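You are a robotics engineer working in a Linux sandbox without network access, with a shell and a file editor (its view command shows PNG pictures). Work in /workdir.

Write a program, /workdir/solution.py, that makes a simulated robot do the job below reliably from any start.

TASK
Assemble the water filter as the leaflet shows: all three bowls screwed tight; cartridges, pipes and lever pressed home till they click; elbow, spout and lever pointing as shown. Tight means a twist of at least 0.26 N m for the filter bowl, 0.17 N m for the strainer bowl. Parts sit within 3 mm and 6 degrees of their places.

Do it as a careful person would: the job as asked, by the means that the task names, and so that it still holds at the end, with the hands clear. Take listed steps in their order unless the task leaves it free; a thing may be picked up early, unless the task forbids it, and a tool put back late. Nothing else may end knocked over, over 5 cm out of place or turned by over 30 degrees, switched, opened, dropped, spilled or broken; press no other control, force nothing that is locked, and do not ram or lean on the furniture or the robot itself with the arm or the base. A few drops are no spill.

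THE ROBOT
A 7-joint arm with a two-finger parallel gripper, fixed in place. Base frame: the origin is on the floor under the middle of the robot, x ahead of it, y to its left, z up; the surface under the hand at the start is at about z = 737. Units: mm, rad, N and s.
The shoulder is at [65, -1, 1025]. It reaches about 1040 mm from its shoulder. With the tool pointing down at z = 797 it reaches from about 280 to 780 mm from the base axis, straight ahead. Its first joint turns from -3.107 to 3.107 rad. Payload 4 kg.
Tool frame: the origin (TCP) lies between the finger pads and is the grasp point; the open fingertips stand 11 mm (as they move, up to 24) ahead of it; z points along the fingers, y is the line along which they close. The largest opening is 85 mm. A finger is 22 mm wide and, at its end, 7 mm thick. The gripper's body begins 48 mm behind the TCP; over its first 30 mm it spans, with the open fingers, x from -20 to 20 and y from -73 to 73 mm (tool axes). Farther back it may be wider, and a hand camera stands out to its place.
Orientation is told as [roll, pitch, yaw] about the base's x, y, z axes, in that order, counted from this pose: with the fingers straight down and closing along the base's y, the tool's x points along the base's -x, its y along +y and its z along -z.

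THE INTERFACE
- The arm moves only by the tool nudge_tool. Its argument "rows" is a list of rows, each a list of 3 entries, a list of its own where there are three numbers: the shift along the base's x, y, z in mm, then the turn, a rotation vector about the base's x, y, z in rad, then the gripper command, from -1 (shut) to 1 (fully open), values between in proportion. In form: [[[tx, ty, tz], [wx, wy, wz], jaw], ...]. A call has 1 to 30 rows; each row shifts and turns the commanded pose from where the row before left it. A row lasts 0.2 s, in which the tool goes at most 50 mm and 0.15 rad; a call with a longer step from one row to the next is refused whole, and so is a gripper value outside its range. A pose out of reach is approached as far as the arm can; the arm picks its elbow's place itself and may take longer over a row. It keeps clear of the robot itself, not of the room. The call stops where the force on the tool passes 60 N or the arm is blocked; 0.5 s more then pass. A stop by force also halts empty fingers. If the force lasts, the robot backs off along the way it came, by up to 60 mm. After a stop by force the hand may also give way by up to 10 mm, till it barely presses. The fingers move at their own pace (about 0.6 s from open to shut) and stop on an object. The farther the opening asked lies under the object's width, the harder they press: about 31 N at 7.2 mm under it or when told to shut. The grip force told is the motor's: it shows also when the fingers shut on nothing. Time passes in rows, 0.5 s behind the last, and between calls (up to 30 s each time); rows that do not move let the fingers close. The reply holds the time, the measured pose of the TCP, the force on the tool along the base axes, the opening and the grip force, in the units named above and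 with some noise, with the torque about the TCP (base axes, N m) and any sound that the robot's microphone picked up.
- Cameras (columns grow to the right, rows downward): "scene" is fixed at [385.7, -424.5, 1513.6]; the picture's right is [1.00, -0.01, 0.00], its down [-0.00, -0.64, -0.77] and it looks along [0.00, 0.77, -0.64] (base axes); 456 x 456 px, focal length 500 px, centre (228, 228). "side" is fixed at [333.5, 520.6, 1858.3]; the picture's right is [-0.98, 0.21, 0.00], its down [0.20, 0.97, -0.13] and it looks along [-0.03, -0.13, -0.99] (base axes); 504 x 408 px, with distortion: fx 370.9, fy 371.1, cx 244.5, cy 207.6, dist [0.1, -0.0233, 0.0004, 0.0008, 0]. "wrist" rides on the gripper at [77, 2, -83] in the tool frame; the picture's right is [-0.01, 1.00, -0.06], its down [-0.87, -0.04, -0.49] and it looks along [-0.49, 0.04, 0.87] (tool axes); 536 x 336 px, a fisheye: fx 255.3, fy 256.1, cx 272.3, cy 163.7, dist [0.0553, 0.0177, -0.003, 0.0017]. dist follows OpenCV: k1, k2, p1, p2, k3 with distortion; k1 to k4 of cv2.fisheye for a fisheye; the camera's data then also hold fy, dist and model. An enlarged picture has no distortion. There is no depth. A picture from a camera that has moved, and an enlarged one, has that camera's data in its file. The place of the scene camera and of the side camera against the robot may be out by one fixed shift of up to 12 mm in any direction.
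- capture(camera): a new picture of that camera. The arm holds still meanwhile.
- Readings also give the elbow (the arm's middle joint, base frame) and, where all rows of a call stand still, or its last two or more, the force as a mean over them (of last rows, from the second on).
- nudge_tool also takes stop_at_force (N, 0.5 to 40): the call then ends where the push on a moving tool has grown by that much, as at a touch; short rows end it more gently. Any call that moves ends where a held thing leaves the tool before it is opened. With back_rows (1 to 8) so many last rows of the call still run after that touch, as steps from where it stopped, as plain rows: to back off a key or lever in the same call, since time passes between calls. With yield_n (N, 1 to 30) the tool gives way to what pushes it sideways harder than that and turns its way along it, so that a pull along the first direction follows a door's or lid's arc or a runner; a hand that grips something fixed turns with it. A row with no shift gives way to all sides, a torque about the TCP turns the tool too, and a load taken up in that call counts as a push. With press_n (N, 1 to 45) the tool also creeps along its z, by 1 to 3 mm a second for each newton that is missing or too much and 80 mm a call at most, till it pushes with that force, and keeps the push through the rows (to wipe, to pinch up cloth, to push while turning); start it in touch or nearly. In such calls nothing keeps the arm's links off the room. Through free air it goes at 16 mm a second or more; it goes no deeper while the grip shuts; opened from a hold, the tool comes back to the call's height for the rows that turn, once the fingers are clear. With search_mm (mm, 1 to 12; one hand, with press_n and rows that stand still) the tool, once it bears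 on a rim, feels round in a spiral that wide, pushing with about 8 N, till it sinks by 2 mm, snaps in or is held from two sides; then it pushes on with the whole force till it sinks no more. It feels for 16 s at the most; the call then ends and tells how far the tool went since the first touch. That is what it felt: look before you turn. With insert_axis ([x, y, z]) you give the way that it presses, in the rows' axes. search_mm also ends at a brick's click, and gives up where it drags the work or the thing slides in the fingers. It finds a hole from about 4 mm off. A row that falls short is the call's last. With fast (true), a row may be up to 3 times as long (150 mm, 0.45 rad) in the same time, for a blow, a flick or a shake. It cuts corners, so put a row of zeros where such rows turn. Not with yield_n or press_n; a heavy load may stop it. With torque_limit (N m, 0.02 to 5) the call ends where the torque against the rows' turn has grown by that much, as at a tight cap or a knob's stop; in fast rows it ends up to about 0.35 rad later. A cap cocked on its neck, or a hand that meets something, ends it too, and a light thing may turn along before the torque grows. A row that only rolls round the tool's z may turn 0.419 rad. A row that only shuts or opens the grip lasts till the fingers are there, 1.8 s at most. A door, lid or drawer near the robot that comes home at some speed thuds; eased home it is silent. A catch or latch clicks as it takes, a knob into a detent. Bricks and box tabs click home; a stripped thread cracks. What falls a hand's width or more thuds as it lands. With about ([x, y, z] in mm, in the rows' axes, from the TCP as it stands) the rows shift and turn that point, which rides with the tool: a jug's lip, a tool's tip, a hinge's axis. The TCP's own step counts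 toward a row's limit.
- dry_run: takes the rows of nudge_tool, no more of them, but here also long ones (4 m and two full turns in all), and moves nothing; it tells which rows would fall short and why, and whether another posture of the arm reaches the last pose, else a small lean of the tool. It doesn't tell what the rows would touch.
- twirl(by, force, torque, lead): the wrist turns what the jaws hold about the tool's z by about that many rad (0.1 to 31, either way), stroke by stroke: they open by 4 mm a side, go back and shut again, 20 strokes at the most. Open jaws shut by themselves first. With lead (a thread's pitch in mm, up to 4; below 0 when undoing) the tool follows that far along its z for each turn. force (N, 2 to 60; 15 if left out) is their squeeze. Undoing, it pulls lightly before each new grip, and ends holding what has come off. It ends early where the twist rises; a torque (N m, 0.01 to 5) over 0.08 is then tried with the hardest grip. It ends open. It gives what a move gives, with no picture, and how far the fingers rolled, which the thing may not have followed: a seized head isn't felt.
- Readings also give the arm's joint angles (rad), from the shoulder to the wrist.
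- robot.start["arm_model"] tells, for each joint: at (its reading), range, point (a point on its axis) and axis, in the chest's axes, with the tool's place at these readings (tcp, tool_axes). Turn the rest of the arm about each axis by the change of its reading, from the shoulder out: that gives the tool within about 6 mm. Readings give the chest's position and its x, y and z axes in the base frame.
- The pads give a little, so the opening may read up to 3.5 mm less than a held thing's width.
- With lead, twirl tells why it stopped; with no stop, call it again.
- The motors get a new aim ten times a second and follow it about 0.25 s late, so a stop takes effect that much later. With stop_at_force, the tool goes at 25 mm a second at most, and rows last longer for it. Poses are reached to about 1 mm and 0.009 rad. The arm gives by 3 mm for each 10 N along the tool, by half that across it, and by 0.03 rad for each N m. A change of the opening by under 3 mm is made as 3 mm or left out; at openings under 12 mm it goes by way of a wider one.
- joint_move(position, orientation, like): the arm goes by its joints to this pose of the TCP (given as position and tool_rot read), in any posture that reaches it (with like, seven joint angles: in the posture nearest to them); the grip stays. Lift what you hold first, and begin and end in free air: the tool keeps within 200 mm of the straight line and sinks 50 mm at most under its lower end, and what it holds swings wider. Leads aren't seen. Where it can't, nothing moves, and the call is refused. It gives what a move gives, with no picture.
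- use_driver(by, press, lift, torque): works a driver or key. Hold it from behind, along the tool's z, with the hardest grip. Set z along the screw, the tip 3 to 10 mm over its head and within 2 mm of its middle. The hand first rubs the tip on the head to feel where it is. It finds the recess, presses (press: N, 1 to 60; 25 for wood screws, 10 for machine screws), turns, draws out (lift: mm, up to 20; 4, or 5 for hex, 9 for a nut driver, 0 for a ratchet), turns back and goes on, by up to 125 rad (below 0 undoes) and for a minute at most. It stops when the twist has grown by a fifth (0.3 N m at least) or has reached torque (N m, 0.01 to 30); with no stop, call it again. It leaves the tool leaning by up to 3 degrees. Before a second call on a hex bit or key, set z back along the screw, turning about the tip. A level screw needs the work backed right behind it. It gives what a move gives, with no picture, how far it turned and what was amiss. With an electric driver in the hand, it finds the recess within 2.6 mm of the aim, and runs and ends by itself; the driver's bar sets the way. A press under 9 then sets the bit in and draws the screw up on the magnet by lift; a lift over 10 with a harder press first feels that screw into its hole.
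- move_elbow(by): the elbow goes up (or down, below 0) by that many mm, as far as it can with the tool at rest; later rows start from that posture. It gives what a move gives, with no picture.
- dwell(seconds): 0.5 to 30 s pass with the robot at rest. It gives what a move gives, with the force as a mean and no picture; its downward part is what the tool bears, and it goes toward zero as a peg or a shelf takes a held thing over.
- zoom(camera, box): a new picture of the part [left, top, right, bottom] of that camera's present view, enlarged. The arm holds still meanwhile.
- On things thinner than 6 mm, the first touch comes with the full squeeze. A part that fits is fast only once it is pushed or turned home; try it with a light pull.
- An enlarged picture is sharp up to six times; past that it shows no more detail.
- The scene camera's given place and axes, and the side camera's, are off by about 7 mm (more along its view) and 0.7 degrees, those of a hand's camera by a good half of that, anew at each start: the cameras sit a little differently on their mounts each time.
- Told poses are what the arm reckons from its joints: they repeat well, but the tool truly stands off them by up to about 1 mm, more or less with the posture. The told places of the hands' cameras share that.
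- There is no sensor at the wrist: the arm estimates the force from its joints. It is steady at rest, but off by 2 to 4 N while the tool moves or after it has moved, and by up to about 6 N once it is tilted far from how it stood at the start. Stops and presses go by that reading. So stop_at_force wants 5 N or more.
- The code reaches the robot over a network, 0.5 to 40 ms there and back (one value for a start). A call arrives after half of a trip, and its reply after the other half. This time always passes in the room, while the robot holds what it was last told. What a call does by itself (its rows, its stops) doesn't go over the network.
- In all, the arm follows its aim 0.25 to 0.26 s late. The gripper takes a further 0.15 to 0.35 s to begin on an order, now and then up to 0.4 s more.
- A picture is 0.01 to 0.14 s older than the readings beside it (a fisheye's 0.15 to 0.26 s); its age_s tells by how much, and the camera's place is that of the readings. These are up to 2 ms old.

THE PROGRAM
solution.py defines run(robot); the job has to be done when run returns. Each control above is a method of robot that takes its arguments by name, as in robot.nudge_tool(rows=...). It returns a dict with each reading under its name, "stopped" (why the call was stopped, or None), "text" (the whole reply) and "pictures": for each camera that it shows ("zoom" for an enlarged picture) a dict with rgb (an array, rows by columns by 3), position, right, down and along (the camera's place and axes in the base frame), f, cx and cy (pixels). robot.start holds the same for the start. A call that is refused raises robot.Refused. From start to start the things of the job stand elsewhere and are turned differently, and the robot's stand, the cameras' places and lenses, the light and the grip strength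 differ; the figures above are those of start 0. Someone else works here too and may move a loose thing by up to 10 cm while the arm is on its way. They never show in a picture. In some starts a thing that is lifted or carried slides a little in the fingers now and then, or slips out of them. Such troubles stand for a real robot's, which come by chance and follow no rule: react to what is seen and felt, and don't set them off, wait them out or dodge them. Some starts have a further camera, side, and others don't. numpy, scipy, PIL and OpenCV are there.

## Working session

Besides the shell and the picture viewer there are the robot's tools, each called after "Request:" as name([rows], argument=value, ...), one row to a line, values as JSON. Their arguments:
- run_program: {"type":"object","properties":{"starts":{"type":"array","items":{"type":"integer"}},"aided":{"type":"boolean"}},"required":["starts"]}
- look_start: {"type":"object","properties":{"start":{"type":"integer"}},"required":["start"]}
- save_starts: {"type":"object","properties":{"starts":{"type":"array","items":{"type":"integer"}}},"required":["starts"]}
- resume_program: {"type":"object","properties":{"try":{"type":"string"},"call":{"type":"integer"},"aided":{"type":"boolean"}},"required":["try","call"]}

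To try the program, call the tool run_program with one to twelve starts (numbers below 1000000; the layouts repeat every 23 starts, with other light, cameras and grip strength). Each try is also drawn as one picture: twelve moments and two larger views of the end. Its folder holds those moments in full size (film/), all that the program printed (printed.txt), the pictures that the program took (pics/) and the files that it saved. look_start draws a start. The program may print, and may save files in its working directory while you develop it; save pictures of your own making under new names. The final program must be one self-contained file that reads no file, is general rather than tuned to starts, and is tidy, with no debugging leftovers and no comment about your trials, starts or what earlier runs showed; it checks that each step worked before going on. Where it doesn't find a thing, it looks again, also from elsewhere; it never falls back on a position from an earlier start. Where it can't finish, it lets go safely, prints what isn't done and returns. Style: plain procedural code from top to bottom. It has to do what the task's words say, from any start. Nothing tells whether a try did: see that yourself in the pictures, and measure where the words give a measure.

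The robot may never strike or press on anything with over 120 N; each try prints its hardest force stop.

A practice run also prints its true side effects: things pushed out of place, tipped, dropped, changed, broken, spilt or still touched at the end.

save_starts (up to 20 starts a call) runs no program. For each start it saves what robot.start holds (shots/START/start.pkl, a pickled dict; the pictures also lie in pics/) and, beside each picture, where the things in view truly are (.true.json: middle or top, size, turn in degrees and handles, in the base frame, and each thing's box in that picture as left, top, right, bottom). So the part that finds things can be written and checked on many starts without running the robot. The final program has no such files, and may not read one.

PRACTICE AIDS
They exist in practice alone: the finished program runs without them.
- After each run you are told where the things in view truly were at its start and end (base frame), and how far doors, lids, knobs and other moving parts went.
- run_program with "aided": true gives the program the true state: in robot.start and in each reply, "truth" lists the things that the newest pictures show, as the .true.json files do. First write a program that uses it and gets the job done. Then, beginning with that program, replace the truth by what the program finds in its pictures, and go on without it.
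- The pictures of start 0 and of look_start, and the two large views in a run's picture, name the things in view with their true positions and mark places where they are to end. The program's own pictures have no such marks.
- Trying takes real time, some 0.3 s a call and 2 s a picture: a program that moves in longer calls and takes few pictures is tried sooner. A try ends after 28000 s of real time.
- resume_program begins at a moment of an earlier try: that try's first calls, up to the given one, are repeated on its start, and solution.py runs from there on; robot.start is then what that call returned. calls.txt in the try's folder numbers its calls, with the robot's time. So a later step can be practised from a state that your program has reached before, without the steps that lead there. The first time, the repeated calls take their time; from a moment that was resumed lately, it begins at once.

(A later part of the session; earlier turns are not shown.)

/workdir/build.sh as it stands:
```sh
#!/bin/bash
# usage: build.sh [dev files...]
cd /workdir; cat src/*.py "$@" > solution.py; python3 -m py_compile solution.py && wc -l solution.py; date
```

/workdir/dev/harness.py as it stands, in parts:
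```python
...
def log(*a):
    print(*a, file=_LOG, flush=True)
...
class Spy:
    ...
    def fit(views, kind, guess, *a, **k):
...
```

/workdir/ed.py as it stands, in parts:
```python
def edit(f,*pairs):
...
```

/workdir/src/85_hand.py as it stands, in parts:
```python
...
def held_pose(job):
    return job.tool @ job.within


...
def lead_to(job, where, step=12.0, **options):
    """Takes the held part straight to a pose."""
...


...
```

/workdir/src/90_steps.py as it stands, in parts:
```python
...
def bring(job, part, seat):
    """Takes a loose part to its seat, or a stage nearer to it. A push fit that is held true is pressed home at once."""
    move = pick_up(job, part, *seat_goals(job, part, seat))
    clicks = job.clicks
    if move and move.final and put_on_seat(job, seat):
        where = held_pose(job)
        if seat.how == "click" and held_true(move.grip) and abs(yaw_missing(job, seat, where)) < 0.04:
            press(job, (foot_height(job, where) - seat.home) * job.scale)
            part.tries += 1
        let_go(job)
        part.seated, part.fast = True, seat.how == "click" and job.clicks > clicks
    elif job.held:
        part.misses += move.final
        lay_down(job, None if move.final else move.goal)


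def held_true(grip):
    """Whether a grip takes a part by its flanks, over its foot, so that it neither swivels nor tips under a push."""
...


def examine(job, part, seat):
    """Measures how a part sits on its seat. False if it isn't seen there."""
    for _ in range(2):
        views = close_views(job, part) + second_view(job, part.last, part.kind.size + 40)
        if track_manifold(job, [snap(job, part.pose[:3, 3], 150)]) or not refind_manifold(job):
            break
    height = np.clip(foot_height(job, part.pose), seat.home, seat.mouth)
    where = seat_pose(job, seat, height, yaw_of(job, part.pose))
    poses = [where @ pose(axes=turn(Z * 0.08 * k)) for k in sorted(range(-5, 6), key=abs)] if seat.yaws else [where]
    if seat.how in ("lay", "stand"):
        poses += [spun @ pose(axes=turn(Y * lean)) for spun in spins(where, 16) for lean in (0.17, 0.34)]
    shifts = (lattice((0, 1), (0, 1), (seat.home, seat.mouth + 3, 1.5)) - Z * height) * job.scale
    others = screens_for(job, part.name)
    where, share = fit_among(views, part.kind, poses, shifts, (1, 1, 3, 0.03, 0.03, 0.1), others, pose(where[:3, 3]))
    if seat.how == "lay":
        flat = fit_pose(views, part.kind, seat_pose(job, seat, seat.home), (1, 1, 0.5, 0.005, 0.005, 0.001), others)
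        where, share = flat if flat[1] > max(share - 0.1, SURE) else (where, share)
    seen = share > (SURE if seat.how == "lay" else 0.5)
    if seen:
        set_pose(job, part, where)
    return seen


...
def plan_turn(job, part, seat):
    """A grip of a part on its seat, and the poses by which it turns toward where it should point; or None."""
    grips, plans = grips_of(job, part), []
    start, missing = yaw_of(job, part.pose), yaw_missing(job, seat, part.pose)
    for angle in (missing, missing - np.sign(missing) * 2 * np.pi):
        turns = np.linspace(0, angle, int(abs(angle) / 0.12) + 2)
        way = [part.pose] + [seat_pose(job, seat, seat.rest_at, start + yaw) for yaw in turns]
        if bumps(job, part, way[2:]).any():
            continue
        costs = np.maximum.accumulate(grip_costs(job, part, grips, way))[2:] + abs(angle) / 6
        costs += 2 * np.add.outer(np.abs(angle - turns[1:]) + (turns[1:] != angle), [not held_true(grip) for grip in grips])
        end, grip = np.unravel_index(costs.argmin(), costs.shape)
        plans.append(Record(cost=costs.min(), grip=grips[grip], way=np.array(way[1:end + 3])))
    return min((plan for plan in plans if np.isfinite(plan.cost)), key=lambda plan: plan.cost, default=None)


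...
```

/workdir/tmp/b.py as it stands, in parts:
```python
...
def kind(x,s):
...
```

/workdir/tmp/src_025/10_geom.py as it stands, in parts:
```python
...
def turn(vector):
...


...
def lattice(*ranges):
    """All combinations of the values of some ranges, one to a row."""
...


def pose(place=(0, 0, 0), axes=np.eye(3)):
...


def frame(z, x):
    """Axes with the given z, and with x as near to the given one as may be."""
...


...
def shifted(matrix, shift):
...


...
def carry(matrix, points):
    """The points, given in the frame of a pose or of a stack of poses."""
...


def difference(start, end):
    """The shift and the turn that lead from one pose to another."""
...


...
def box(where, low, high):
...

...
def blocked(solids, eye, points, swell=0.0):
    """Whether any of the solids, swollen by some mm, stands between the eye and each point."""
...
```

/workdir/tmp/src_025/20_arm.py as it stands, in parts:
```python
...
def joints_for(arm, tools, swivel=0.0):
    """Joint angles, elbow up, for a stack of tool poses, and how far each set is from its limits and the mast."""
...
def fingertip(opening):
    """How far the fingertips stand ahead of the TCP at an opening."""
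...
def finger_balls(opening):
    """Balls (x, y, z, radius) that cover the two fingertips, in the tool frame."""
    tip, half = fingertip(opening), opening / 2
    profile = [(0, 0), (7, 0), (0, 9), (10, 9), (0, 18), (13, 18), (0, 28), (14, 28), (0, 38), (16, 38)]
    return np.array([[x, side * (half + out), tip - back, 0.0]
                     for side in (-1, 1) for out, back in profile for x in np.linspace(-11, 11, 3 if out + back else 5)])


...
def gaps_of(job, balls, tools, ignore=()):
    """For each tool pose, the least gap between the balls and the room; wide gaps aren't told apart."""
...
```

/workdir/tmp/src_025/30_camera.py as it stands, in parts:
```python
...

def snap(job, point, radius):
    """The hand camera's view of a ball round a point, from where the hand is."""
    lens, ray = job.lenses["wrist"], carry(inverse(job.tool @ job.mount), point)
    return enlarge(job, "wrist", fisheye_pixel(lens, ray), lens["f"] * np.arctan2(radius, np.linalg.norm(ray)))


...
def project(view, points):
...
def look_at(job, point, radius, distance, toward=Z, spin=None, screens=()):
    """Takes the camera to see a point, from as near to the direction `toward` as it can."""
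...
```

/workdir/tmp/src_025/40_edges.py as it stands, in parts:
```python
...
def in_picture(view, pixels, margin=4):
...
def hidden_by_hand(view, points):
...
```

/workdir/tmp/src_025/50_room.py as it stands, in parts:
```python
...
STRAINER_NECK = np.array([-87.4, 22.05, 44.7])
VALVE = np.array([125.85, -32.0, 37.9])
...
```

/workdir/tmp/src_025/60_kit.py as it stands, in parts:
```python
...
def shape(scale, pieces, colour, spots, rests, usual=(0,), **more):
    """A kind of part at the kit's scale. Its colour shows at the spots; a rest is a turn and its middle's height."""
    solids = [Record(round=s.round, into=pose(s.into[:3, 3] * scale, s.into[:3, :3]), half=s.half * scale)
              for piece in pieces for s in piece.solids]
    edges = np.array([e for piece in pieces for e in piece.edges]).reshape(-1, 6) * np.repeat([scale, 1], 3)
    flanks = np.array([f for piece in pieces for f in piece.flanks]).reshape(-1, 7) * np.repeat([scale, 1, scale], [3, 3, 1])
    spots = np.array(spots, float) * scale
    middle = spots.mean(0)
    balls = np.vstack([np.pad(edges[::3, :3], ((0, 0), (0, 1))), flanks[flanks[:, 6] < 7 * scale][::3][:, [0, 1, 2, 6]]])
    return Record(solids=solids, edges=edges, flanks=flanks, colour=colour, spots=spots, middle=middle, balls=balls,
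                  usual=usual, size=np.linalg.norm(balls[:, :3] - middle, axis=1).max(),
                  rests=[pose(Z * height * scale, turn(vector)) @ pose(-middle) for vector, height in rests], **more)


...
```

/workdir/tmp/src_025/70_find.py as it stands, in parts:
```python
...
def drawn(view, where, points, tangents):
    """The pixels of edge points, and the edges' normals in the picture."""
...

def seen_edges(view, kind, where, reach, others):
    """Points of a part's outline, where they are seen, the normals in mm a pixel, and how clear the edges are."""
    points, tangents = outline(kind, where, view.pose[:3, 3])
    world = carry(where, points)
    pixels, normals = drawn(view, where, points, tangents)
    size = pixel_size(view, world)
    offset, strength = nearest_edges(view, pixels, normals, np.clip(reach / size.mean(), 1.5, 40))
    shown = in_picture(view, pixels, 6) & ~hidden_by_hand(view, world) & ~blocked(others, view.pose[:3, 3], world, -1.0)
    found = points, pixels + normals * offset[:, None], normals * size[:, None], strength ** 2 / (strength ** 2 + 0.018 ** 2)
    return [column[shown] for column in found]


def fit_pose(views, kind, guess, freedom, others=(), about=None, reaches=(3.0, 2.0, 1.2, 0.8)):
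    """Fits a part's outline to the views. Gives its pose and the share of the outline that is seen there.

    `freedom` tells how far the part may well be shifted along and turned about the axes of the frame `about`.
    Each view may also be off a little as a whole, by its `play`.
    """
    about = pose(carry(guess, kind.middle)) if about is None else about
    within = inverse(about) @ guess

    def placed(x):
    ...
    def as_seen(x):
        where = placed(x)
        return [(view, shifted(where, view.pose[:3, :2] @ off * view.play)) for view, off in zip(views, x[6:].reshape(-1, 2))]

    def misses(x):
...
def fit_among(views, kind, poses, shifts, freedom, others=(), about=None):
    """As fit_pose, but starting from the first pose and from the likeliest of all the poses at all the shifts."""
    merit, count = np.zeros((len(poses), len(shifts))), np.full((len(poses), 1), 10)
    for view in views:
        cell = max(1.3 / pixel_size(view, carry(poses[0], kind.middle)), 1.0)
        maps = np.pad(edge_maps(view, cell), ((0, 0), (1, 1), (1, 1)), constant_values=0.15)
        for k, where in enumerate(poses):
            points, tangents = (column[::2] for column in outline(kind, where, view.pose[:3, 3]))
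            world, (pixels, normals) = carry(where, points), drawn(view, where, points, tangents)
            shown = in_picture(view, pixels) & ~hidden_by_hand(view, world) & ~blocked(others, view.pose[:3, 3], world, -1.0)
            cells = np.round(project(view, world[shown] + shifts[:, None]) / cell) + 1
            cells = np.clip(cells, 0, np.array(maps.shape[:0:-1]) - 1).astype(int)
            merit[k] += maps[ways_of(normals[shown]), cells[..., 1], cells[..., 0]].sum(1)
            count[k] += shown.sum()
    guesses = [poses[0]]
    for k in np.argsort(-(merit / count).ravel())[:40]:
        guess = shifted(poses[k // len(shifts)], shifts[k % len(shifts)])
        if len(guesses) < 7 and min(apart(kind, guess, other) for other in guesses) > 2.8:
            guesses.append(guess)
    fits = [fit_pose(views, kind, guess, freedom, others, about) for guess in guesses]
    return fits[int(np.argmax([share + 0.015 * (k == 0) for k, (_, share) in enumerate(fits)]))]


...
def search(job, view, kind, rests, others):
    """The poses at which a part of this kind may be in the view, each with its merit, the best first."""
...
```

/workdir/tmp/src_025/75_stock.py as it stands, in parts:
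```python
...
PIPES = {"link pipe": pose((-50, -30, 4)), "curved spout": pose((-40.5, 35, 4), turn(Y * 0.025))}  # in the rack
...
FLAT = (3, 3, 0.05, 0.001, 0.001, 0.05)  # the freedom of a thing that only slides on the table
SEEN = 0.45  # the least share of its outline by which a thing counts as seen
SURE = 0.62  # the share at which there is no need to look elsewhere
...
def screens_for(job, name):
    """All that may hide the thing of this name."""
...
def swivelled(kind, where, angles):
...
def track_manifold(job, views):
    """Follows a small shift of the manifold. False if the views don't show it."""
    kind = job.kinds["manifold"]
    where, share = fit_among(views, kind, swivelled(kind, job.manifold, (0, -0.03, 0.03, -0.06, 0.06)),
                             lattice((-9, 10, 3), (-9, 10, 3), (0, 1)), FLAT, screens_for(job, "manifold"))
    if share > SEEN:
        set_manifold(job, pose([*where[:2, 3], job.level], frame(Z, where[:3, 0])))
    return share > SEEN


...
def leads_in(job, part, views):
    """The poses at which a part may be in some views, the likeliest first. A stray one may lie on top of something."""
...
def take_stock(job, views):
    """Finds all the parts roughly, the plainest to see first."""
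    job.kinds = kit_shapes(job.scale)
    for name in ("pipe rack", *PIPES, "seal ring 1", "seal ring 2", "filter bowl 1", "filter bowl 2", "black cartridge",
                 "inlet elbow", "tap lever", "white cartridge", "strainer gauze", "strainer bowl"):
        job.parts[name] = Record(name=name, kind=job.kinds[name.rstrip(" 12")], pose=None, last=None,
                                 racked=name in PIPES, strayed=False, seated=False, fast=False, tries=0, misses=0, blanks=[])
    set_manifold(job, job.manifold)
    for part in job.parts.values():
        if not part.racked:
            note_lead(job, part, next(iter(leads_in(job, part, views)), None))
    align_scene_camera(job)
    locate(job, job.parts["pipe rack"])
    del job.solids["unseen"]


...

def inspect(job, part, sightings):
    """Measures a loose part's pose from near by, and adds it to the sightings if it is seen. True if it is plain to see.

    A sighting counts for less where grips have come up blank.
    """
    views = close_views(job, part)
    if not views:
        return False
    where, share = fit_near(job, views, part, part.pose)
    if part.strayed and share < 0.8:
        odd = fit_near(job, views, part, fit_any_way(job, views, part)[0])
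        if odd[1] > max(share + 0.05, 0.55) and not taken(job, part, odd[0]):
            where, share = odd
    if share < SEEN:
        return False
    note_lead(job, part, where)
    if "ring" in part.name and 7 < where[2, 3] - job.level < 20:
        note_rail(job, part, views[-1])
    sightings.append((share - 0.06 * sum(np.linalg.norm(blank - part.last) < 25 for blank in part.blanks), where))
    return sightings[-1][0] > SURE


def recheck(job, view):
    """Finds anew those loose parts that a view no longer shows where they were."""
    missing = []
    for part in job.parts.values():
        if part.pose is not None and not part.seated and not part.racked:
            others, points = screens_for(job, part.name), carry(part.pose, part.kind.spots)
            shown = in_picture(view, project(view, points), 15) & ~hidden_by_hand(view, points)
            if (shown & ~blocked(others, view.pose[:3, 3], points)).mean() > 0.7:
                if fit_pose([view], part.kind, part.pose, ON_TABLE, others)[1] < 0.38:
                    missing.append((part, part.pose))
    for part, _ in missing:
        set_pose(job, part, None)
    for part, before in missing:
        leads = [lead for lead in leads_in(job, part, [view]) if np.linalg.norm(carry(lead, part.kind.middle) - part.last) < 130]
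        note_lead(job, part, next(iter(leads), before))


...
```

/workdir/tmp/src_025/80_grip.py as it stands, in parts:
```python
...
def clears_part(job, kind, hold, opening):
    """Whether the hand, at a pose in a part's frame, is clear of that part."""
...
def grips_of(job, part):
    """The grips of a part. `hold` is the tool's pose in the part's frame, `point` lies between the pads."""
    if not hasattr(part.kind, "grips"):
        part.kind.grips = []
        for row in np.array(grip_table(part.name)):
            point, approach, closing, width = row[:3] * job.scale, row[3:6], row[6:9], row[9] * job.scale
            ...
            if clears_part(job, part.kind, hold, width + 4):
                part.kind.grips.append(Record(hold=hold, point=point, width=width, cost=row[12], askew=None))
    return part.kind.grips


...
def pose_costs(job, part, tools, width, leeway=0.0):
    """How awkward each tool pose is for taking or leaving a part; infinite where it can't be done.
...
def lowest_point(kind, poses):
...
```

```bash
cd /workdir && cat src/40_edges.py src/50_room.py
```

```text
# ---------------------------------------------------------------- edges and outlines

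TINTS = np.array([[1 / 3, 1 / 3, 1 / 3], [1.0, -1.0, 0.0], [0.5, 0.5, -1.0]], np.float32)


def tints(view):
    """The picture as brightness, red against green, and yellow against blue."""
    if not hasattr(view, "tints"):
        view.tints = cv2.GaussianBlur(view.rgb.astype(np.float32), (0, 0), 1.0) @ TINTS.T
    return view.tints


def sample(image, pixels):
    pixels = np.asarray(pixels, np.float32)
    flat = pixels.reshape(len(pixels), -1, 2)
    values = cv2.remap(image, flat[..., 0], flat[..., 1], cv2.INTER_LINEAR, borderMode=cv2.BORDER_REPLICATE)
    return values.reshape(pixels.shape[:-1] + image.shape[2:])


def in_picture(view, pixels, margin=4):
    return ((pixels > margin) & (pixels < np.array(view.rgb.shape[1::-1]) - 1 - margin)).all(-1)


def pixel_size(view, points):
    """The mm that one pixel covers at these points."""
    return np.maximum((points - view.pose[:3, 3]) @ view.pose[:3, 2], 1.0) / view.f


def nearest_edges(view, pixels, normals, reach, contrast=None):
    """For each pixel, how far along its normal the clearest edge within `reach` pixels lies, and its strength.

    With `contrast`, only a fall of that mix of the tints along the normal counts as an edge.
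    """
    steps = np.arange(-np.ceil(reach) - 2, np.ceil(reach) + 2.1, 0.5)
    line = pixels[:, None] + normals[:, None] * steps[:, None]
    along = normals[:, None, ::-1] * [1.5, -1.5]
    profile = sum(sample(tints(view), line + k * along) for k in (-1, 0, 1)) / 3
    slope = (profile[:, 2:] - profile[:, :-2]) / (profile[..., :1].mean(1, keepdims=True) + 25)
    strength = np.linalg.norm(slope, axis=-1) if contrast is None else np.maximum(-slope @ contrast, 0)
    before, middle, after = strength[:, :-2], strength[:, 1:-1], strength[:, 2:]
    merit = (middle >= before) * (middle > after) * np.sqrt(middle) * np.exp(-0.5 * (steps[2:-2] / reach) ** 2)
    rows, best = np.arange(len(pixels)), merit.argmax(1)
    before, middle, after = before[rows, best], middle[rows, best], after[rows, best]
    offset = steps[2:-2][best] + 0.25 * np.clip((after - before) / np.maximum(2 * middle - before - after, 1e-9), -1, 1)
    return offset, middle * (merit[rows, best] > 0)


def ring_points(radius, height, count=48):
    angles = np.arange(count) * 2 * np.pi / count
    return np.column_stack([radius * np.cos(angles), radius * np.sin(angles), np.full(count, height)])


def loop_normals(pixels):
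    """Outward normals of a closed convex loop of pixels."""
    normals = unit((np.roll(pixels, -1, 0) - np.roll(pixels, 1, 0))[:, ::-1] * [1, -1])
    return normals * np.sign((normals * (pixels - pixels.mean(0))).sum())


def hidden_by_hand(view, points):
    tip, half = fingertip(view.opening), view.opening / 2
    pieces = [((-11, half + 1, tip - 38), (11, half + 9, tip)), ((-11, half + 1, tip - 38), (11, half + 16, tip - 12)),
              ((-20, half + 1, tip - 62), (20, half + 34, tip - 38))]
    fingers = [box(view.tool @ pose(axes=turn(Z * side)), *piece) for side in (0, np.pi) for piece in pieces]
    body = [box(view.tool, (-20, -68, -90), (20, 68, -52)), cylinder(*carry(view.tool, [-75 * Z, -350 * Z]), 42)]
    return blocked(fingers + body + view.arm, view.pose[:3, 3], points, 1.5)


# ---------------------------------------------------------------- the manifold and the room

BLUER, LIGHTER = np.array([0.0, 0.0, -1.0]), np.array([1.0, 0.0, 0.0])
COLLETS = np.array([[-128.4, -36.1, 53.0], [0.8, -43.0, 53.0], [56.8, -43.0, 53.0], [133.85, 34.2, 53.0]])
NECKS = np.array([[-12.3, 22.05, 48.8], [69.75, 22.05, 48.8]])
STRAINER_NECK = np.array([-87.4, 22.05, 44.7])
VALVE = np.array([125.85, -32.0, 37.9])
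DECK = 32.7
LEAFLET_LEAN = 0.52
LANDMARKS = ([(place, 9.4, BLUER) for place in COLLETS] + [(place - 0.4 * Z, 5.0, LIGHTER) for place in NECKS]
             + [(place, 22.2, LIGHTER) for place in NECKS] + [(STRAINER_NECK, 14.2, LIGHTER), (VALVE, 11.9, LIGHTER)])


def on_manifold(job, points):
    return carry(job.manifold, np.asarray(points) * job.scale)


def blue_spots(view, level):
    """The pixels at the middle of the blue patches that are of a collet's size."""
    blue = -tints(view)[..., 2] / (tints(view)[..., 0] + 12)
    spots = []
    for least in (0.2, 0.1, 0.32):
        patches = cv2.morphologyEx((blue > least).astype(np.uint8), cv2.MORPH_CLOSE, np.ones((3, 3)))
        for contour in cv2.findContours(patches, cv2.RETR_EXTERNAL, cv2.CHAIN_APPROX_NONE)[0]:
            middle, radius = cv2.minEnclosingCircle(contour)
            size = radius * pixel_size(view, on_level(view, middle, level))
            if (7 < size < 12.5 and cv2.contourArea(cv2.convexHull(contour)) > 1.7 * radius ** 2
                    and all(np.linalg.norm(spot - middle) > radius for spot in spots)):
                spots.append(np.array(middle))
    return np.reshape(spots, (-1, 2))


def spot_manifold(job, view):
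    """Places the manifold roughly, by the pattern of its four blue collets. False if they aren't in view."""
    level = job.level + COLLETS[0, 2]
    spots = on_level(view, blue_spots(view, level), level)[:, :2] @ [1, 1j]
    pattern = COLLETS[:, :2] @ [1, 1j]
    least = 5.0
    for first in spots:
        for last in spots:
            factor = (last - first) / (pattern[3] - pattern[0])
            origin = first - factor * pattern[0]
            miss = np.abs((origin + factor * pattern)[:, None] - spots).min(1).max()
            if 0.82 < abs(factor) < 1.2 and miss < least:
                least, job.scale = miss, abs(factor)
                job.manifold = pose([origin.real, origin.imag, job.level], turn(Z * np.angle(factor)))
    return least < 5.0


def landmark_edges(job, view, reach):
    """Points on the manifold's round edges, where they are seen, and the edges' normals in mm a pixel."""
    found = [(np.zeros((0, 3)), np.zeros((0, 2)), np.zeros((0, 2)))]
    for place, radius, contrast in LANDMARKS:
        points = place + ring_points(radius, 0, 32)
        world = on_manifold(job, points)
        pixels, size = project(view, world), pixel_size(view, world).mean()
        if in_picture(view, pixels).any():
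            normals = loop_normals(pixels)
            offset, strength = nearest_edges(view, pixels, normals, reach / size, contrast)
            far_side = ((project(view, world + Z) - pixels) * normals).sum(1) * size > -0.15
            good = in_picture(view, pixels, 8) & (strength > 0.02) & (far_side | (radius < 6) | (radius > 13))
            found.append((points[good], (pixels + normals * offset[:, None])[good], normals[good] * size))
    return [np.concatenate(column) for column in zip(*found)]


def collet_spots(job, view):
    """As landmark_edges, but coarse: the middles of the collets, each once for columns and once for rows."""
    spots = blue_spots(view, job.level + COLLETS[0, 2] * job.scale)
    found = [(np.zeros((0, 3)), np.zeros((0, 2)), np.zeros((0, 2)))]
    for place in COLLETS:
        pixel, size = project(view, on_manifold(job, place)), pixel_size(view, on_manifold(job, place))
        misses = np.linalg.norm(spots - pixel, axis=1) * size
        if len(spots) and misses.min() < 24 and in_picture(view, spots[misses.argmin()], 10 / size):
            found.append(([place] * 2, [spots[misses.argmin()]] * 2, np.eye(2) * size))
    return [np.concatenate(column) for column in zip(*found)]


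def calibrate(job, views):
    """Fits the camera's place on the hand together with the manifold's pose and scale. False if it fits badly."""
    manifold, scale, told = job.manifold, job.scale, job.mount @ inverse(job.corrections["wrist"])

    def misses(x):
        job.corrections["wrist"] = pose(x[:3], turn(x[3:6] / 400))
        job.manifold, job.scale = manifold @ pose(x[6:9] * 3, turn(Z * x[9] / 100)), scale + x[10] / 100
        for view in views:
            view.pose = view.told @ job.corrections["wrist"]
        return np.concatenate([((project(view, on_manifold(job, points)) - pixels) * normals).sum(1)
                               for view, (points, pixels, normals) in zip(views, seen)] + [x / 30])

    guess = np.zeros(11)
    for reach in (None, None, 2.0, 1.2, 0.8):
        seen = [landmark_edges(job, view, reach) if reach else collet_spots(job, view) for view in views]
        guess = least_squares(misses, guess, loss="soft_l1", f_scale=(reach or 3) / 4).x
        left = np.abs(misses(guess))
        job.level = job.manifold[2, 3]
    job.mount = told @ job.corrections["wrist"]
    return (left < 0.3).sum() > max(300, 0.6 * len(left))


def top_view(view, where, low, high, step=1.0):
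    """The picture's tints laid flat on a rectangle in the plane of a pose, and which of it the picture covers."""
    grid = np.stack(np.meshgrid(np.arange(low[0], high[0], step), np.arange(low[1], high[1], step), [0.0]), -1)
    points = carry(where, grid[:, :, 0])
    pixels = project(view, points)
    return sample(tints(view), pixels), in_picture(view, pixels) & ~hidden_by_hand(view, points)


def find_worktop(job, views):
    """The worktop's frame (x along its front edge, y to the wall), and its extent in that frame."""
    def profiles(where):
        sums = np.zeros((3, 400, 640))
        for view in views:
            flat, seen = top_view(view, where, (-640, -400), (640, 400), 2.0)
            seen = cv2.erode(seen.astype(np.uint8), np.ones((3, 3))) / (flat[..., 0] + 25)
            back, right = np.gradient(flat, axis=(0, 1))
            sums += np.clip([back[..., 0] / 3, np.linalg.norm(back, axis=2), np.linalg.norm(right, axis=2)] * seen,
                            -0.1, 0.1)
        return sums[0, :, 110:530].sum(1), sums[1, :, 110:530].sum(1), sums[2, 130:310].sum(0)

    frames = [job.worktop @ pose(axes=turn(Z * angle)) for angle in np.arange(-0.3, 0.3, 0.012)]
    where = max(frames, key=lambda f: profiles(f)[0][:160].max())
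    rise, across, along = profiles(where)
    front = rise[:160].argmax()
    back = front + 205 + across[front + 205:front + 245].argmax()
    left, right = 45 + along[45:115].argmax(), 510 + along[510:585].argmax()
    return where, np.array([[left * 2 - 640, front * 2 - 400], [right * 2 - 640, back * 2 - 400]], float)


def find_leaflet(job, view):
    """The frame of the leaning leaflet (x along its foot, y up its face) and its width, found by its ruled grid."""
    light = tints(view)[..., 0]
    dark = np.minimum(cv2.morphologyEx(light, cv2.MORPH_BLACKHAT, np.ones((5, 5))) / (light + 25), 0.04)
    grid = [[x, y, 0] for x in np.linspace(-0.483, 0.483, 5) for y in np.linspace(0.04, 0.64, 25)]
    grid += [[x, y, 0] for y in np.linspace(0.03, 0.652, 4) for x in np.linspace(-0.47, 0.47, 36)]
    middle, back = job.extent[:, 0].mean(), job.extent[1, 1]

    def frame_of(aside, gap, yaw, width):
        return (job.worktop @ pose([middle + aside, back - gap - 0.459 * width, 0], turn(Z * yaw / 200))
                @ pose(axes=turn(X * (np.pi / 2 - LEAFLET_LEAN))))

    def best(guesses, blur, count):
        places = np.array([frame_of(*guess) @ np.diag([guess[3]] * 3 + [1]) for guess in guesses])
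        soft = cv2.GaussianBlur(dark, (0, 0), blur)
        merit = [sample(soft, project(view, carry(some, grid))).mean(1) for some in np.array_split(places, 30)]
        return guesses[np.argsort(-np.concatenate(merit))[:count]]

    guesses = best(lattice((-60, 61, 6), (-24, 60, 6), (-28, 29, 7), (360, 472, 12)), 2.5, 80)
    for step in (3.0, 2.0, 1.5, 1.0):
        guesses = best((guesses[:, None] + lattice(*[(-1, 2, 1)] * 4) * step).reshape(-1, 4), step / 2, 40)
    return frame_of(*guesses[0]), guesses[0, 3]


def on_worktop(job, along, back, up=0.0):
    """A point given from the middle of the worktop's front edge."""
    return carry(job.worktop, [job.extent[:, 0].mean() + along, job.extent[0, 1] + back, up])


def find_manifold(job):
    """Looks down on the place that the scene camera faces, then round the robot, till the manifold is seen."""
    scene = camera_pose(job.robot.start["pictures"]["scene"])
    faced = scene[:3, 3] + scene[:3, 2] * (job.level - scene[2, 3]) / scene[2, 2]
    for aside, reach in ((0, 480), (0.3, 480), (-0.3, 480), (0, 600), (0.7, 500), (-0.7, 500), (1.1, 500), (-1.1, 500)):
        azimuth = bearing(faced) + aside
        view = look_at(job, heading(azimuth) * reach + Z * (job.level + 30), 270, 440, Z, azimuth)
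        if view and spot_manifold(job, view):
            return True
    return False


def measure_manifold(job):
    """Sees the manifold from far, near and aslant, which tells its pose and the camera's place on the hand."""
    middle = on_manifold(job, 45 * Z)
    along, azimuth = job.worktop[:3, 0], bearing(middle)
    plan = [(0, 250, 400, Z, azimuth), (80, 95, 200, Z, azimuth - 1.6), (0, 150, 220, Z, azimuth),
            (-80, 95, 200, Z, azimuth + 1.6), (0, 150, 270, Z - 0.9 * along, None), (0, 150, 270, Z + 0.9 * along, None)]
    views = [look_at(job, middle + along * aside, *how) for aside, *how in plan]
    views = [view for view in views if view]
    return len(views) > 3 and calibrate(job, views)


def set_leaflet(job, face, width, spare):
    job.solids["leaflet"] = [box(face, [-0.505 * width - spare, -20, -0.7 * width],
                                 [0.505 * width + spare, 0.73 * width + spare, spare])]
    job.screens = [box(face, [-0.505 * width, 0, -3], [0.505 * width, 0.73 * width, 0]),
                   box(pose(face[:3, 3], frame(Z, face[:3, 0])), [-0.505 * width, 0, 0], [0.505 * width, 0.46 * width, 3])]


def face_worktop(job):
    """Takes the worktop to lie round the manifold, till it is measured."""
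    away = np.sign(job.manifold[:3, 1] @ job.manifold[:3, 3])
    job.worktop = pose(job.manifold[:3, 3], frame(Z, job.manifold[:3, 0] * away))
    job.extent = np.array([[-470.0, -170.0], [470.0, 280.0]])


def overview(job, lean=0.0):
    """Pictures that cover the worktop."""
    places = [(-340, 330), (-340, 100), (0, 40), (340, 100), (340, 330)]
    views = [look_at(job, on_worktop(job, *place), 215, 400, Z - lean * job.worktop[:3, 1]) for place in places]
    return [view for view in views if view]


def learn_room(job):
    """Measures the manifold, the worktop and the leaflet. Gives pictures of the worktop, or None."""
    glide(job, shifted(job.tool, Z * max(job.level + 350 - job.tool[2, 3], 1)), stop_at_force=20)
    job.solids["unseen"] = [box(np.eye(4), (-2000, -2000, 0), (2000, 2000, job.level + 290))]
    if not find_manifold(job):
        return None
    face_worktop(job)
    set_leaflet(job, job.worktop @ pose(80 * Y, turn(X * (np.pi / 2 - LEAFLET_LEAN))), 440, 20)
    job.solids["unseen"] = [box(job.worktop, (-2000, -2000, -100), (2000, 2000, 60))] + [
        box(job.worktop @ pose(X * side * 700), (-490, -200, 0), (490, 400, 175)) for side in (-1, 1)]
    job.solids["wall"] = [box(job.worktop, (-2000, 300, 0), (2000, 900, 2000))]
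    if not measure_manifold(job):
        return None
    face_worktop(job)
    job.solids["wall"] = [box(job.worktop, (-2000, 220, 0), (2000, 900, 2000))]
    views = overview(job)
    job.worktop, job.extent = find_worktop(job, views)
    view = look_at(job, on_worktop(job, 0, 330, 125), 300, 450, Z - 0.6 * job.worktop[:3, 1])
    if not view:
        return None
    set_leaflet(job, *find_leaflet(job, view), 2)
    (left, front), (right, back) = job.extent
    lean = pose(Y * (back - 300), turn(X * (np.pi / 2 - LEAFLET_LEAN)))
    job.solids["table"] = [box(job.worktop, (-2000, -2000, -100), (2000, 2000, 0))]
    job.solids["wall"] = [box(job.worktop, (-2000, back, 0), (2000, 900, 2000))]
    job.solids["next leaflets"] = [box(job.worktop @ lean, (right + 28, 0, -300), (right + 600, 330, 0)),
                                   box(job.worktop @ lean, (left - 600, 0, -300), (left - 150, 330, 0))]
    job.clutter = [box(job.worktop, (left - 600, front - 100, 0), (left - 28, back, 58)),
                   box(job.worktop, (right + 25, front - 300, 0), (right + 600, back, 33))]
    return views
```

```bash
cd /workdir && awk 'length>120 {print FILENAME":"FNR": "$0}' src/*.py; ./build.sh >/dev/null; cat > dev/unused.py <<'E'
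import ast,collections
t=ast.parse(open('solution.py').read())
loads=collections.Counter(n.id for n in ast.walk(t) if isinstance(n,ast.Name) and isinstance(n.ctx,ast.Load))
attrs=collections.Counter(n.attr for n in ast.walk(t) if isinstance(n,ast.Attribute) and isinstance(n.ctx,ast.Load))
for n in t.body:
    if isinstance(n,ast.FunctionDef) and not loads[n.name]: print('fn',n.name)
    if isinstance(n,ast.Assign):
        for m in ast.walk(n.targets[0]):
            if isinstance(m,ast.Name) and not loads[m.id]: print('const',m.id)
    if isinstance(n,(ast.Import,ast.ImportFrom)):
        for a in n.names:
            if not loads[a.asname or a.name]: print('import',a.name)
    if isinstance(n,ast.FunctionDef):
        L={m.id for m in ast.walk(n) if isinstance(m,ast.Name) and isinstance(m.ctx,ast.Load)}
        S={m.id for m in ast.walk(n) if isinstance(m,ast.Name) and isinstance(m.ctx,ast.Store)}|{a.arg for a in n.args.args}
        if S-L-{'_'}: print(n.name,S-L-{'_'})
for n in ast.walk(t):
    if isinstance(n,ast.Call) and getattr(n.func,'id','')=='Record':
        for k in n.keywords:
            if k.arg and not attrs[k.arg]: print('field',k.arg)
E
python dev/unused.py
```

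```text
src/10_geom.py:54:     return np.stack(np.meshgrid(*[np.arange(*r, dtype=float) for r in ranges], indexing="ij"), -1).reshape(-1, len(ranges))
src/10_geom.py:138:             ends = [np.stack([(side * root - b) / a, (side * half[1] - start[2]) / ray[..., 2]], -1) for side in (-1, 1)]
src/20_arm.py:79:                      for side in (-1, 1) for out, back in profile for x in np.linspace(-11, 11, 3 if out + back else 5)])
src/30_camera.py:23:     return Record(rgb=np.asarray(picture["rgb"], np.uint8), told=told, pose=told @ job.corrections[camera], f=picture["f"],
src/50_room.py:175:             (-80, 95, 200, Z, azimuth + 1.6), (0, 150, 270, Z - 0.9 * along, None), (0, 150, 270, Z + 0.9 * along, None)]
src/50_room.py:185:                    box(pose(face[:3, 3], frame(Z, face[:3, 0])), [-0.505 * width, 0, 0], [0.505 * width, 0.46 * width, 3])]
src/60_kit.py:42:     flanks = np.array([f for piece in pieces for f in piece.flanks]).reshape(-1, 7) * np.repeat([scale, 1, scale], [3, 3, 1])
src/60_kit.py:45:     balls = np.vstack([np.pad(edges[::3, :3], ((0, 0), (0, 1))), flanks[flanks[:, 6] < 7 * scale][::3][:, [0, 1, 2, 6]]])
src/60_kit.py:85:     for place, outer, inner in posts + [(STRAINER_NECK, 14.2, 10.5), (VALVE, 11.9, 11.9), (VALVE + 12.6 * Z, 3.75, 3.75)]:
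src/60_kit.py:103:         "curved spout": shape(scale, spout, "grey", [*spaced(Z * 25, Z * 115, 10), *bend((32, 0, 119), 32, 0, np.pi, 9)],
src/70_find.py:17:     edges = np.vstack([kind.edges] + [np.hstack([middle + radius * (near + side * aside), axis])[kept] for side in (-1, 1)])
src/70_find.py:36:     found = points, pixels + normals * offset[:, None], normals * size[:, None], strength ** 2 / (strength ** 2 + 0.018 ** 2)
src/70_find.py:54:         return [(view, shifted(where, view.pose[:3, :2] @ off * view.play)) for view, off in zip(views, x[6:].reshape(-1, 2))]
src/70_find.py:104:             shown = in_picture(view, pixels) & ~hidden_by_hand(view, world) & ~blocked(others, view.pose[:3, 3], world, -1.0)
src/70_find.py:149:     """How well a part's outline and colour suit the maps when slid by up to `reach` cells; the maps are padded for that."""
src/70_find.py:194:     return max((fit_pose(views, kind, where, (3, 3, 3, 0.1, 0.1, 0.1), others) for where in best), key=lambda fit: fit[1])
src/75_stock.py:26:     return job.screens + [solid for other in ("manifold", *job.parts) if other != name for solid in job.solids.get(other, [])]
src/75_stock.py:95:         found += [(0.9 * merit, where) for merit, where in search(job, view, kind, [shifted(lie, 30 * Z) for lie in rests], job.screens)
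src/75_stock.py:99:         if merit > 0.36 and all(np.linalg.norm(carry(where, kind.middle) - carry(lead, kind.middle)) > 20 for lead in leads):
src/75_stock.py:119:                                  racked=name in PIPES, strayed=False, seated=False, fast=False, tries=0, misses=0, blanks=[])
src/75_stock.py:136:     job.solids["rail of " + part.name] = [box(rail, (-10, -48, -20), (10, 48, 0)), box(rail, (-22, -48, -20), (22, 48, -8))]
src/75_stock.py:147:     views = [look_at(job, middle, size + 25, max(210, 2.6 * size), side, screens=screens_for(job, part.name)) for side in sides]
src/75_stock.py:156:     return max((fit_among(views, kind, swivelled(kind, guess, (0, -0.1, 0.1, -0.2, 0.2)), lattice((-9, 10, 3), (-9, 10, 3), (0, 1)),
src/75_stock.py:157:                           (10, 10, 1, 0.03, 0.03, 0.3), screens_for(job, part.name)) for guess in guesses), key=lambda fit: fit[1])
src/75_stock.py:161:     """Measures a loose part's pose from near by, and adds it to the sightings if it is seen. True if it is plain to see.
src/75_stock.py:195:         leads = [lead for lead in leads_in(job, part, [view]) if np.linalg.norm(carry(lead, part.kind.middle) - part.last) < 130]
src/80_grip.py:4:     """Rows (point, approach, closing line, width, depth, offset, cost); the tilt counts from the part's -z, else its -x.
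src/80_grip.py:11:     axes = [(turn(roll) @ turn(closing * np.radians(tilt)) @ first, turn(roll) @ closing, abs(tilt) / 200 + np.linalg.norm(roll))
src/80_grip.py:66:             hold = pose(point, frame(approach, np.cross(closing, approach))) @ pose((row[11], 0, row[10] - fingertip(width)))
src/80_grip.py:77:             for tilt, skew in lattice((-1, 2), (-5, 6) if grip.width < 14 and abs(up[2]) < 0.5 else (0, 1)) * [0.087, 0.14]:
src/80_grip.py:117:         clear = (near > 0.3 - leeway) & (far > 1 - leeway) & (joints_for(job.arm, raised)[1] > max(0.06 - 0.02 * leeway, 0.02))
src/80_grip.py:131:         costs[:, widths == width] = pose_costs(job, part, tools.reshape(-1, 4, 4), width, leeway).reshape(len(poses), -1)
src/85_hand.py:47:         if gaps_of(job, balls, tools, (part.name, "table")).min() > 5 and clears_part(job, part.kind, inverse(where) @ tool, opening):
src/85_hand.py:152:         costs = np.minimum(pose_costs(job, part, tools, job.opening), pose_costs(job, part, tools, job.opening, 2.0) + 2)
src/85_hand.py:163:             extra = extra + np.array([4 * max(1 - np.linalg.norm(difference(tools[best], tool)[1]), 0) for tool in tools])
src/85_hand.py:190:         lead_to(job, shifted(held_pose(job), Z * (job.level - lowest_point(part.kind, held_pose(job)))), stop_at_force=7)
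src/90_steps.py:68:         way = [shifted(start, inward * 0.22 * max(far - depth + 2, 0) - Z * far) for far in np.arange(first, last, 1.25)]
src/90_steps.py:212:     """Whether a part is seen in its place. The height counts for less where it shows badly or a click vouches for it."""
src/90_steps.py:228:         costs += 2 * np.add.outer(np.abs(angle - turns[1:]) + (turns[1:] != angle), [not held_true(grip) for grip in grips])
src/90_steps.py:235:     """Turns a part that stands loose on its seat, and presses it home once it points as it should. True if it clicks."""
fn run
```

```bash
cd /workdir && cp -r src tmp/src_026 && python - <<'E'
exec(open('ed.py').read())
edit('src/10_geom.py',
('''    return np.stack(np.meshgrid(*[np.arange(*r, dtype=float) for r in ranges], indexing="ij"), -1).reshape(-1, len(ranges))
''','''    values = [np.arange(*limits, dtype=float) for limits in ranges]
    return np.stack(np.meshgrid(*values, indexing="ij"), -1).reshape(-1, len(ranges))
'''),
('''/ ray[..., 2]], -1) for side in (-1, 1)]''','''/ ray[..., 2]], -1)
                    for side in (-1, 1)]'''))
edit('src/20_arm.py',
('''    return np.array([[x, side * (half + out), tip - back, 0.0]
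                     for side in (-1, 1) for out, back in profile for x in''','''    return np.array([[x, side * (half + out), tip - back, 0.0] for side in (-1, 1)
                     for out, back in profile for x in'''))
edit('src/30_camera.py',
(('    return Record(rgb=np.asarray','def snap('),'''    return Record(rgb=np.asarray(picture["rgb"], np.uint8), told=told, pose=told @ job.corrections[camera],
                  f=picture["f"], centre=np.array([picture["cx"], picture["cy"]]) - 0.5, tool=job.tool,
                  opening=job.opening, arm=arm, play=1.2 * job.scene_aligned if camera == "scene" else 0.25)


'''))
edit('src/50_room.py',
(('    plan = [(0, 250, 400','    views = [look_at(job, middle + along'),'''    plan = [(0, 250, 400, Z, azimuth), (80, 95, 200, Z, azimuth - 1.6),
            (0, 150, 220, Z, azimuth), (-80, 95, 200, Z, azimuth + 1.6),
            (0, 150, 270, Z - 0.9 * along, None), (0, 150, 270, Z + 0.9 * along, None)]
'''),
('''    job.screens = [box(face,''','''    foot = pose(face[:3, 3], frame(Z, face[:3, 0]))
    job.screens = [box(face,'''),
('box(pose(face[:3, 3], frame(Z, face[:3, 0])), [-0.505','box(foot, [-0.505'))
edit('src/60_kit.py',
('''    edges = np.array([e for piece in pieces for e in piece.edges]).reshape(-1, 6) * np.repeat([scale, 1], 3)
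    flanks = np.array([f for piece in pieces for f in piece.flanks]).reshape(-1, 7) * np.repeat([scale, 1, scale], [3, 3, 1])
''','''    factors = np.repeat([scale, 1, scale], [3, 3, 1])
    edges = np.array([edge for piece in pieces for edge in piece.edges]).reshape(-1, 6) * factors[:6]
    flanks = np.array([flank for piece in pieces for flank in piece.flanks]).reshape(-1, 7) * factors
'''),
('''    balls = np.vstack([np.pad(edges[::3, :3], ((0, 0), (0, 1))), flanks[flanks[:, 6] < 7 * scale][::3][:, [0, 1, 2, 6]]])
''','''    thin = flanks[flanks[:, 6] < 7 * scale]
    balls = np.vstack([np.pad(edges[::3, :3], ((0, 0), (0, 1))), thin[::3, [0, 1, 2, 6]]])
'''),
('''    for place, outer, inner in posts + [(STRAINER_NECK, 14.2, 10.5), (VALVE, 11.9, 11.9), (VALVE + 12.6 * Z, 3.75, 3.75)]:
''','''    posts += [(STRAINER_NECK, 14.2, 10.5), (VALVE, 11.9, 11.9), (VALVE + 12.6 * Z, 3.75, 3.75)]
    for place, outer, inner in posts:
'''),
('''shape(scale, spout, "grey", [*spaced''','''shape(scale, spout, "grey",
                              [*spaced'''))
edit('src/70_find.py',
('''    edges = np.vstack([kind.edges] + [np.hstack([middle + radius * (near + side * aside), axis])[kept] for side in (-1, 1)])
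''','''    sides = [np.hstack([middle + radius * (near + side * aside), axis])[kept] for side in (-1, 1)]
    edges = np.vstack([kind.edges, *sides])
'''),
('''def seen_edges(view''','''def shows(view, points, others, margin=4):
    """Which points are in the picture and hidden neither by the robot nor by other things."""
    hidden = hidden_by_hand(view, points) | blocked(others, view.pose[:3, 3], points, -1.0)
    return in_picture(view, project(view, points), margin) & ~hidden


def seen_edges(view'''),
(('    shown = in_picture(view, pixels, 6)','def fit_pose'),'''    clear, shown = strength ** 2 / (strength ** 2 + 0.018 ** 2), shows(view, world, others, 6)
    return [column[shown] for column in (points, pixels + normals * offset[:, None], normals * size[:, None], clear)]


'''),
('''        where = placed(x)
        return [(view, shifted(where, view.pose[:3, :2] @ off * view.play)) for view, off in zip(views, x[6:].reshape(-1, 2))]
''','''        where, offsets = placed(x), x[6:].reshape(-1, 2)
        return [(view, shifted(where, view.pose[:3, :2] @ off * view.play)) for view, off in zip(views, offsets)]
'''),
('''shown = in_picture(view, pixels) & ~hidden_by_hand(view, world) & ~blocked(others, view.pose[:3, 3], world, -1.0)''','shown = shows(view, world, others)'),
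('''suit the maps when slid by up to `reach` cells; the maps are padded for that."""''','''suit the padded maps when slid by up to `reach` cells."""'''),
('''    return max((fit_pose(views, kind, where, (3, 3, 3, 0.1, 0.1, 0.1), others) for where in best), key=lambda fit: fit[1])
''','''    fits = [fit_pose(views, kind, where, (3, 3, 3, 0.1, 0.1, 0.1), others) for where in best]
    return max(fits, key=lambda fit: fit[1])
'''))
edit('src/75_stock.py',
('''SEEN = 0.45''','''NEAR_BY = lattice((-9, 10, 3), (-9, 10, 3), (0, 1))  # the shifts at which a thing is sought round its last place
SEEN = 0.45'''),
('''    return job.screens + [solid for other in ("manifold", *job.parts) if other != name for solid in job.solids.get(other, [])]
''','''    others = [other for other in ("manifold", *job.parts) if other != name]
    return job.screens + [solid for other in others for solid in job.solids.get(other, [])]
'''),
('''                             lattice((-9, 10, 3), (-9, 10, 3), (0, 1)), FLAT,''','''                             NEAR_BY, FLAT,'''),
('''        found += [(0.9 * merit, where) for merit, where in search(job, view, kind, [shifted(lie, 30 * Z) for lie in rests], job.screens)
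''','''        raised = search(job, view, kind, [shifted(lie, 30 * Z) for lie in rests], job.screens)
        found += [(0.9 * merit, where) for merit, where in raised
'''),
('''np.linalg.norm(carry(where, kind.middle) - carry(lead, kind.middle)) > 20 for lead in leads):''','''np.linalg.norm(carry(where - lead, kind.middle)) > 20 for lead in leads):'''),
('''pose=None, last=None,
                                 racked=name in PIPES, strayed=False, seated=False, fast=False, tries=0, misses=0, blanks=[])''','''pose=None, last=None, blanks=[],
                                 racked=name in PIPES, strayed=False, seated=False, fast=False, tries=0, misses=0)'''),
('''(10, 48, 0)), box(rail,''','''(10, 48, 0)),
                                          box(rail,'''),
('''    views = [look_at(job, middle, size + 25, max(210, 2.6 * size), side, screens=screens_for(job, part.name)) for side in sides]
''','''    others = screens_for(job, part.name)
    views = [look_at(job, middle, size + 25, max(210, 2.6 * size), side, screens=others) for side in sides]
'''),
(('    return max((fit_among(views, kind, swivelled','def inspect'),'''    fits = [fit_among(views, kind, swivelled(kind, guess, (0, -0.1, 0.1, -0.2, 0.2)), NEAR_BY,
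                      (10, 10, 1, 0.03, 0.03, 0.3), screens_for(job, part.name)) for guess in guesses]
    return max(fits, key=lambda fit: fit[1])


'''),
('''    """Measures a loose part's pose from near by, and adds it to the sightings if it is seen. True if it is plain to see.

    A sighting counts for less where grips have come up blank.
''','''    """Measures a loose part's pose from near by. True if it is plain to see.

    If it is seen at all, it is added to the sightings, and counts for less where grips have come up blank.
'''),
('''            shown = in_picture(view, project(view, points), 15) & ~hidden_by_hand(view, points)
            if (shown & ~blocked(others, view.pose[:3, 3], points)).mean() > 0.7:
''','''            if shows(view, points, others, 15).mean() > 0.7:
'''),
('''        leads = [lead for lead in leads_in(job, part, [view]) if np''','''        leads = [lead for lead in leads_in(job, part, [view])
                 if np'''))
edit('src/80_grip.py',
(('    """Rows (point, approach','    first ='),'''    """Rows of point, approach, closing line, width, depth, offset and cost.

    The tilt counts from the part's -z, else its -x. The point lies a depth behind the middle of the fingertips, or as
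    far inside one of their `corners`, which lets tilted fingers reach a part that lies low. On a round piece, the
    grips are also turned by the `rolls`.
    """
'''),
(''' turn(roll) @ closing, abs(tilt) / 200 + np.linalg.norm(roll))
            for roll''',''' turn(roll) @ closing,
             abs(tilt) / 200 + np.linalg.norm(roll)) for roll'''),
('''            hold = pose(point, frame(approach, np.cross(closing, approach))) @ pose((row[11], 0, row[10] - fingertip(width)))
''','''            depth, offset, cost = row[10:]
            axes = frame(approach, np.cross(closing, approach))
            hold = pose(point, axes) @ pose((offset, 0, depth - fingertip(width)))
'''),('cost=row[12]','cost=cost'),
('''            for tilt, skew in lattice((-1, 2), (-5, 6) if grip.width < 14 and abs(up[2]) < 0.5 else (0, 1)) * [0.087, 0.14]:
''','''            skews = (-5, 6) if grip.width < 14 and abs(up[2]) < 0.5 else (0, 1)
            for tilt, skew in lattice((-1, 2), skews) * [0.087, 0.14]:
'''),
('''        clear = (near > 0.3 - leeway) & (far > 1 - leeway) & (joints_for(job.arm, raised)[1] > max(0.06 - 0.02 * leeway, 0.02))
''','''        slack = joints_for(job.arm, raised)[1]
        clear = (near > 0.3 - leeway) & (far > 1 - leeway) & (slack > max(0.06 - 0.02 * leeway, 0.02))
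'''),
('''        costs[:, widths == width] = pose_costs(job, part, tools.reshape(-1, 4, 4), width, leeway).reshape(len(poses), -1)
''','''        some = pose_costs(job, part, tools.reshape(-1, 4, 4), width, leeway)
        costs[:, widths == width] = some.reshape(len(poses), -1)
'''))
edit('src/85_hand.py',
('''        if gaps_of(job, balls, tools, (part.name, "table")).min() > 5 and clears_part(''','''        gap = gaps_of(job, balls, tools, (part.name, "table")).min()
        if gap > 5 and clears_part('''),
('''        costs = np.minimum(pose_costs(job, part, tools, job.opening), pose_costs(job, part, tools, job.opening, 2.0) + 2)
''','''        costs = np.min([pose_costs(job, part, tools, job.opening, leeway) + leeway for leeway in (0, 2)], 0)
'''),
('''            extra = extra + np.array([4 * max(1 - np.linalg.norm(difference(tools[best], tool)[1]), 0) for tool in tools])
''','''            unlike = np.array([np.linalg.norm(difference(tools[best], tool)[1]) for tool in tools])
            extra = extra + 4 * np.maximum(1 - unlike, 0)
'''),
('''        lead_to(job, shifted(held_pose(job), Z * (job.level - lowest_point(part.kind, held_pose(job)))), stop_at_force=7)
''','''        where = held_pose(job)
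        lead_to(job, shifted(where, Z * (job.level - lowest_point(part.kind, where))), stop_at_force=7)
'''))
edit('src/90_steps.py',
('''        way = [shifted(start, inward * 0.22 * max(far - depth + 2, 0) - Z * far) for far in np.arange(first, last, 1.25)]
''','''        way = [shifted(start, inward * 0.22 * max(far - depth + 2, 0) - Z * far)
               for far in np.arange(first, last, 1.25)]
'''),
('''The height counts for less where it shows badly or a click vouches for it."""''','''Height counts for less where it shows badly or a click vouches for it."""'''),
('''        costs += 2 * np.add.outer(np.abs(angle - turns[1:]) + (turns[1:] != angle), [not held_true(grip) for grip in grips])
''','''        short = np.abs(angle - turns[1:]) + (turns[1:] != angle)
        costs += 2 * np.add.outer(short, [not held_true(grip) for grip in grips])
'''),
('''and presses it home once it points as it should. True if it clicks."""''','''and presses it home once it points right. True if it clicks."""'''))
E
awk 'length>120 {print FILENAME":"FNR": "$0}' src/*.py; ./build.sh; python dev/unused.py; OMP_NUM_THREADS=1 python dev/t_hand.py; cat build.sh; cat dev/drops.py
```

```text
2187 solution.py
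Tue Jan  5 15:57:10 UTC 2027
fit_among {'pixels'}
fn run
025_start36 249 filter bowl 1 True stayed 0.32 [0.45, 0.86] (array([-86.23,   1.  ,  47.02]), array([-0.01, -1.3 ,  0.  ])) 1.9s
025_start36 258 filter bowl 1 True stayed 0.34 [0.41, 0.89] (array([-97.2 ,   0.52,  42.54]), array([-0.  , -1.44,  0.  ])) 1.9s
025_start36 295 filter bowl 1 True stayed 0.30 [0.4, 0.91] (array([-105.95,    0.52,   37.73]), array([-0.  , -1.57,  0.  ])) 1.9s
020_start47 606 inlet elbow True stayed 0.51 [0.56] (array([-0.2 ,  0.11,  0.1 ]), array([-0.01,  0.  ,  0.01])) 0.8s
020_start48 806 curved spout True stayed 0.42 [0.52] (array([0., 0., 0.]), array([0., 0., 0.])) 0.8s
020_start52 737 inlet elbow True stayed 0.37 [0.55] (array([-0.69, -0.07, -2.52]), array([ 0.15, -0.02,  0.07])) 0.7s
#!/bin/bash
# usage: build.sh [dev files...]
cd /workdir; cat src/*.py "$@" > solution.py; python3 -m py_compile solution.py && wc -l solution.py; date
_swing, _ease = swing_to, ease_over
_R = np.random.default_rng(int(time.time() * 1000) % 100000); _DROPPED = set()
def swing_to(job, joints):
    far = np.linalg.norm((tool_at(job.arm, joints[None])[0] - job.tool)[:2, 3])
    if job.held and job.held.name not in _DROPPED and _R.random() < far / 250:
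        _DROPPED.add(job.held.name)
        _swing(job, job.joints + (joints - job.joints) * _R.uniform(.1, .9))
        p = carry(held_pose(job), job.held.kind.middle); jaw = job.jaw
        log('DROP', job.held.name, 'at', (carry(inverse(job.manifold), p) / job.scale).round(0), 'from edge %.0f' % (carry(inverse(job.worktop), p)[1] - job.extent[0][1]))
        set_jaws(job, job.opening + 12); set_jaws(job, (jaw + 1) * FULL_OPENING / 2); rest(job, 3); peek(job, job.held.name)
        return False
    return _swing(job, joints)
def ease_over(job, seat, yaw):
    e = _R.choice([-1.0, 1.0]); m = job.manifold; log('OFFSET', e)
    job.manifold = shifted(m, job.tool[:3, 1] * e * 0.8); _ease(job, seat, yaw); job.manifold = m
def run(robot):
    job = begin(robot); take_stock(job, learn_room(job))
    for seat in STEPS:
        do_step(job, seat)
    checkpoint(job, 'end'); stand_clear(job)
```

```bash
cd /workdir && python - <<'E'
exec(open('ed.py').read())
edit('src/70_find.py',("world, (pixels, normals) = carry(where, points), drawn(view, where, points, tangents)\n","world, normals = carry(where, points), drawn(view, where, points, tangents)[1]\n"))
E
cat > dev/nopress.py <<'E'
_press, _SKIPPED = press, set()
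def press(job, depth):
    if job.held and job.held.name in ('link pipe', 'inlet elbow', 'curved spout') and job.held.name not in _SKIPPED:
        _SKIPPED.add(job.held.name); log('SKIP press'); return False
    return _press(job, depth)
E
./build.sh dev/harness.py dev/full.py dev/nopress.py
```

```text
2295 solution.py
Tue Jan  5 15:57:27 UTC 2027
```

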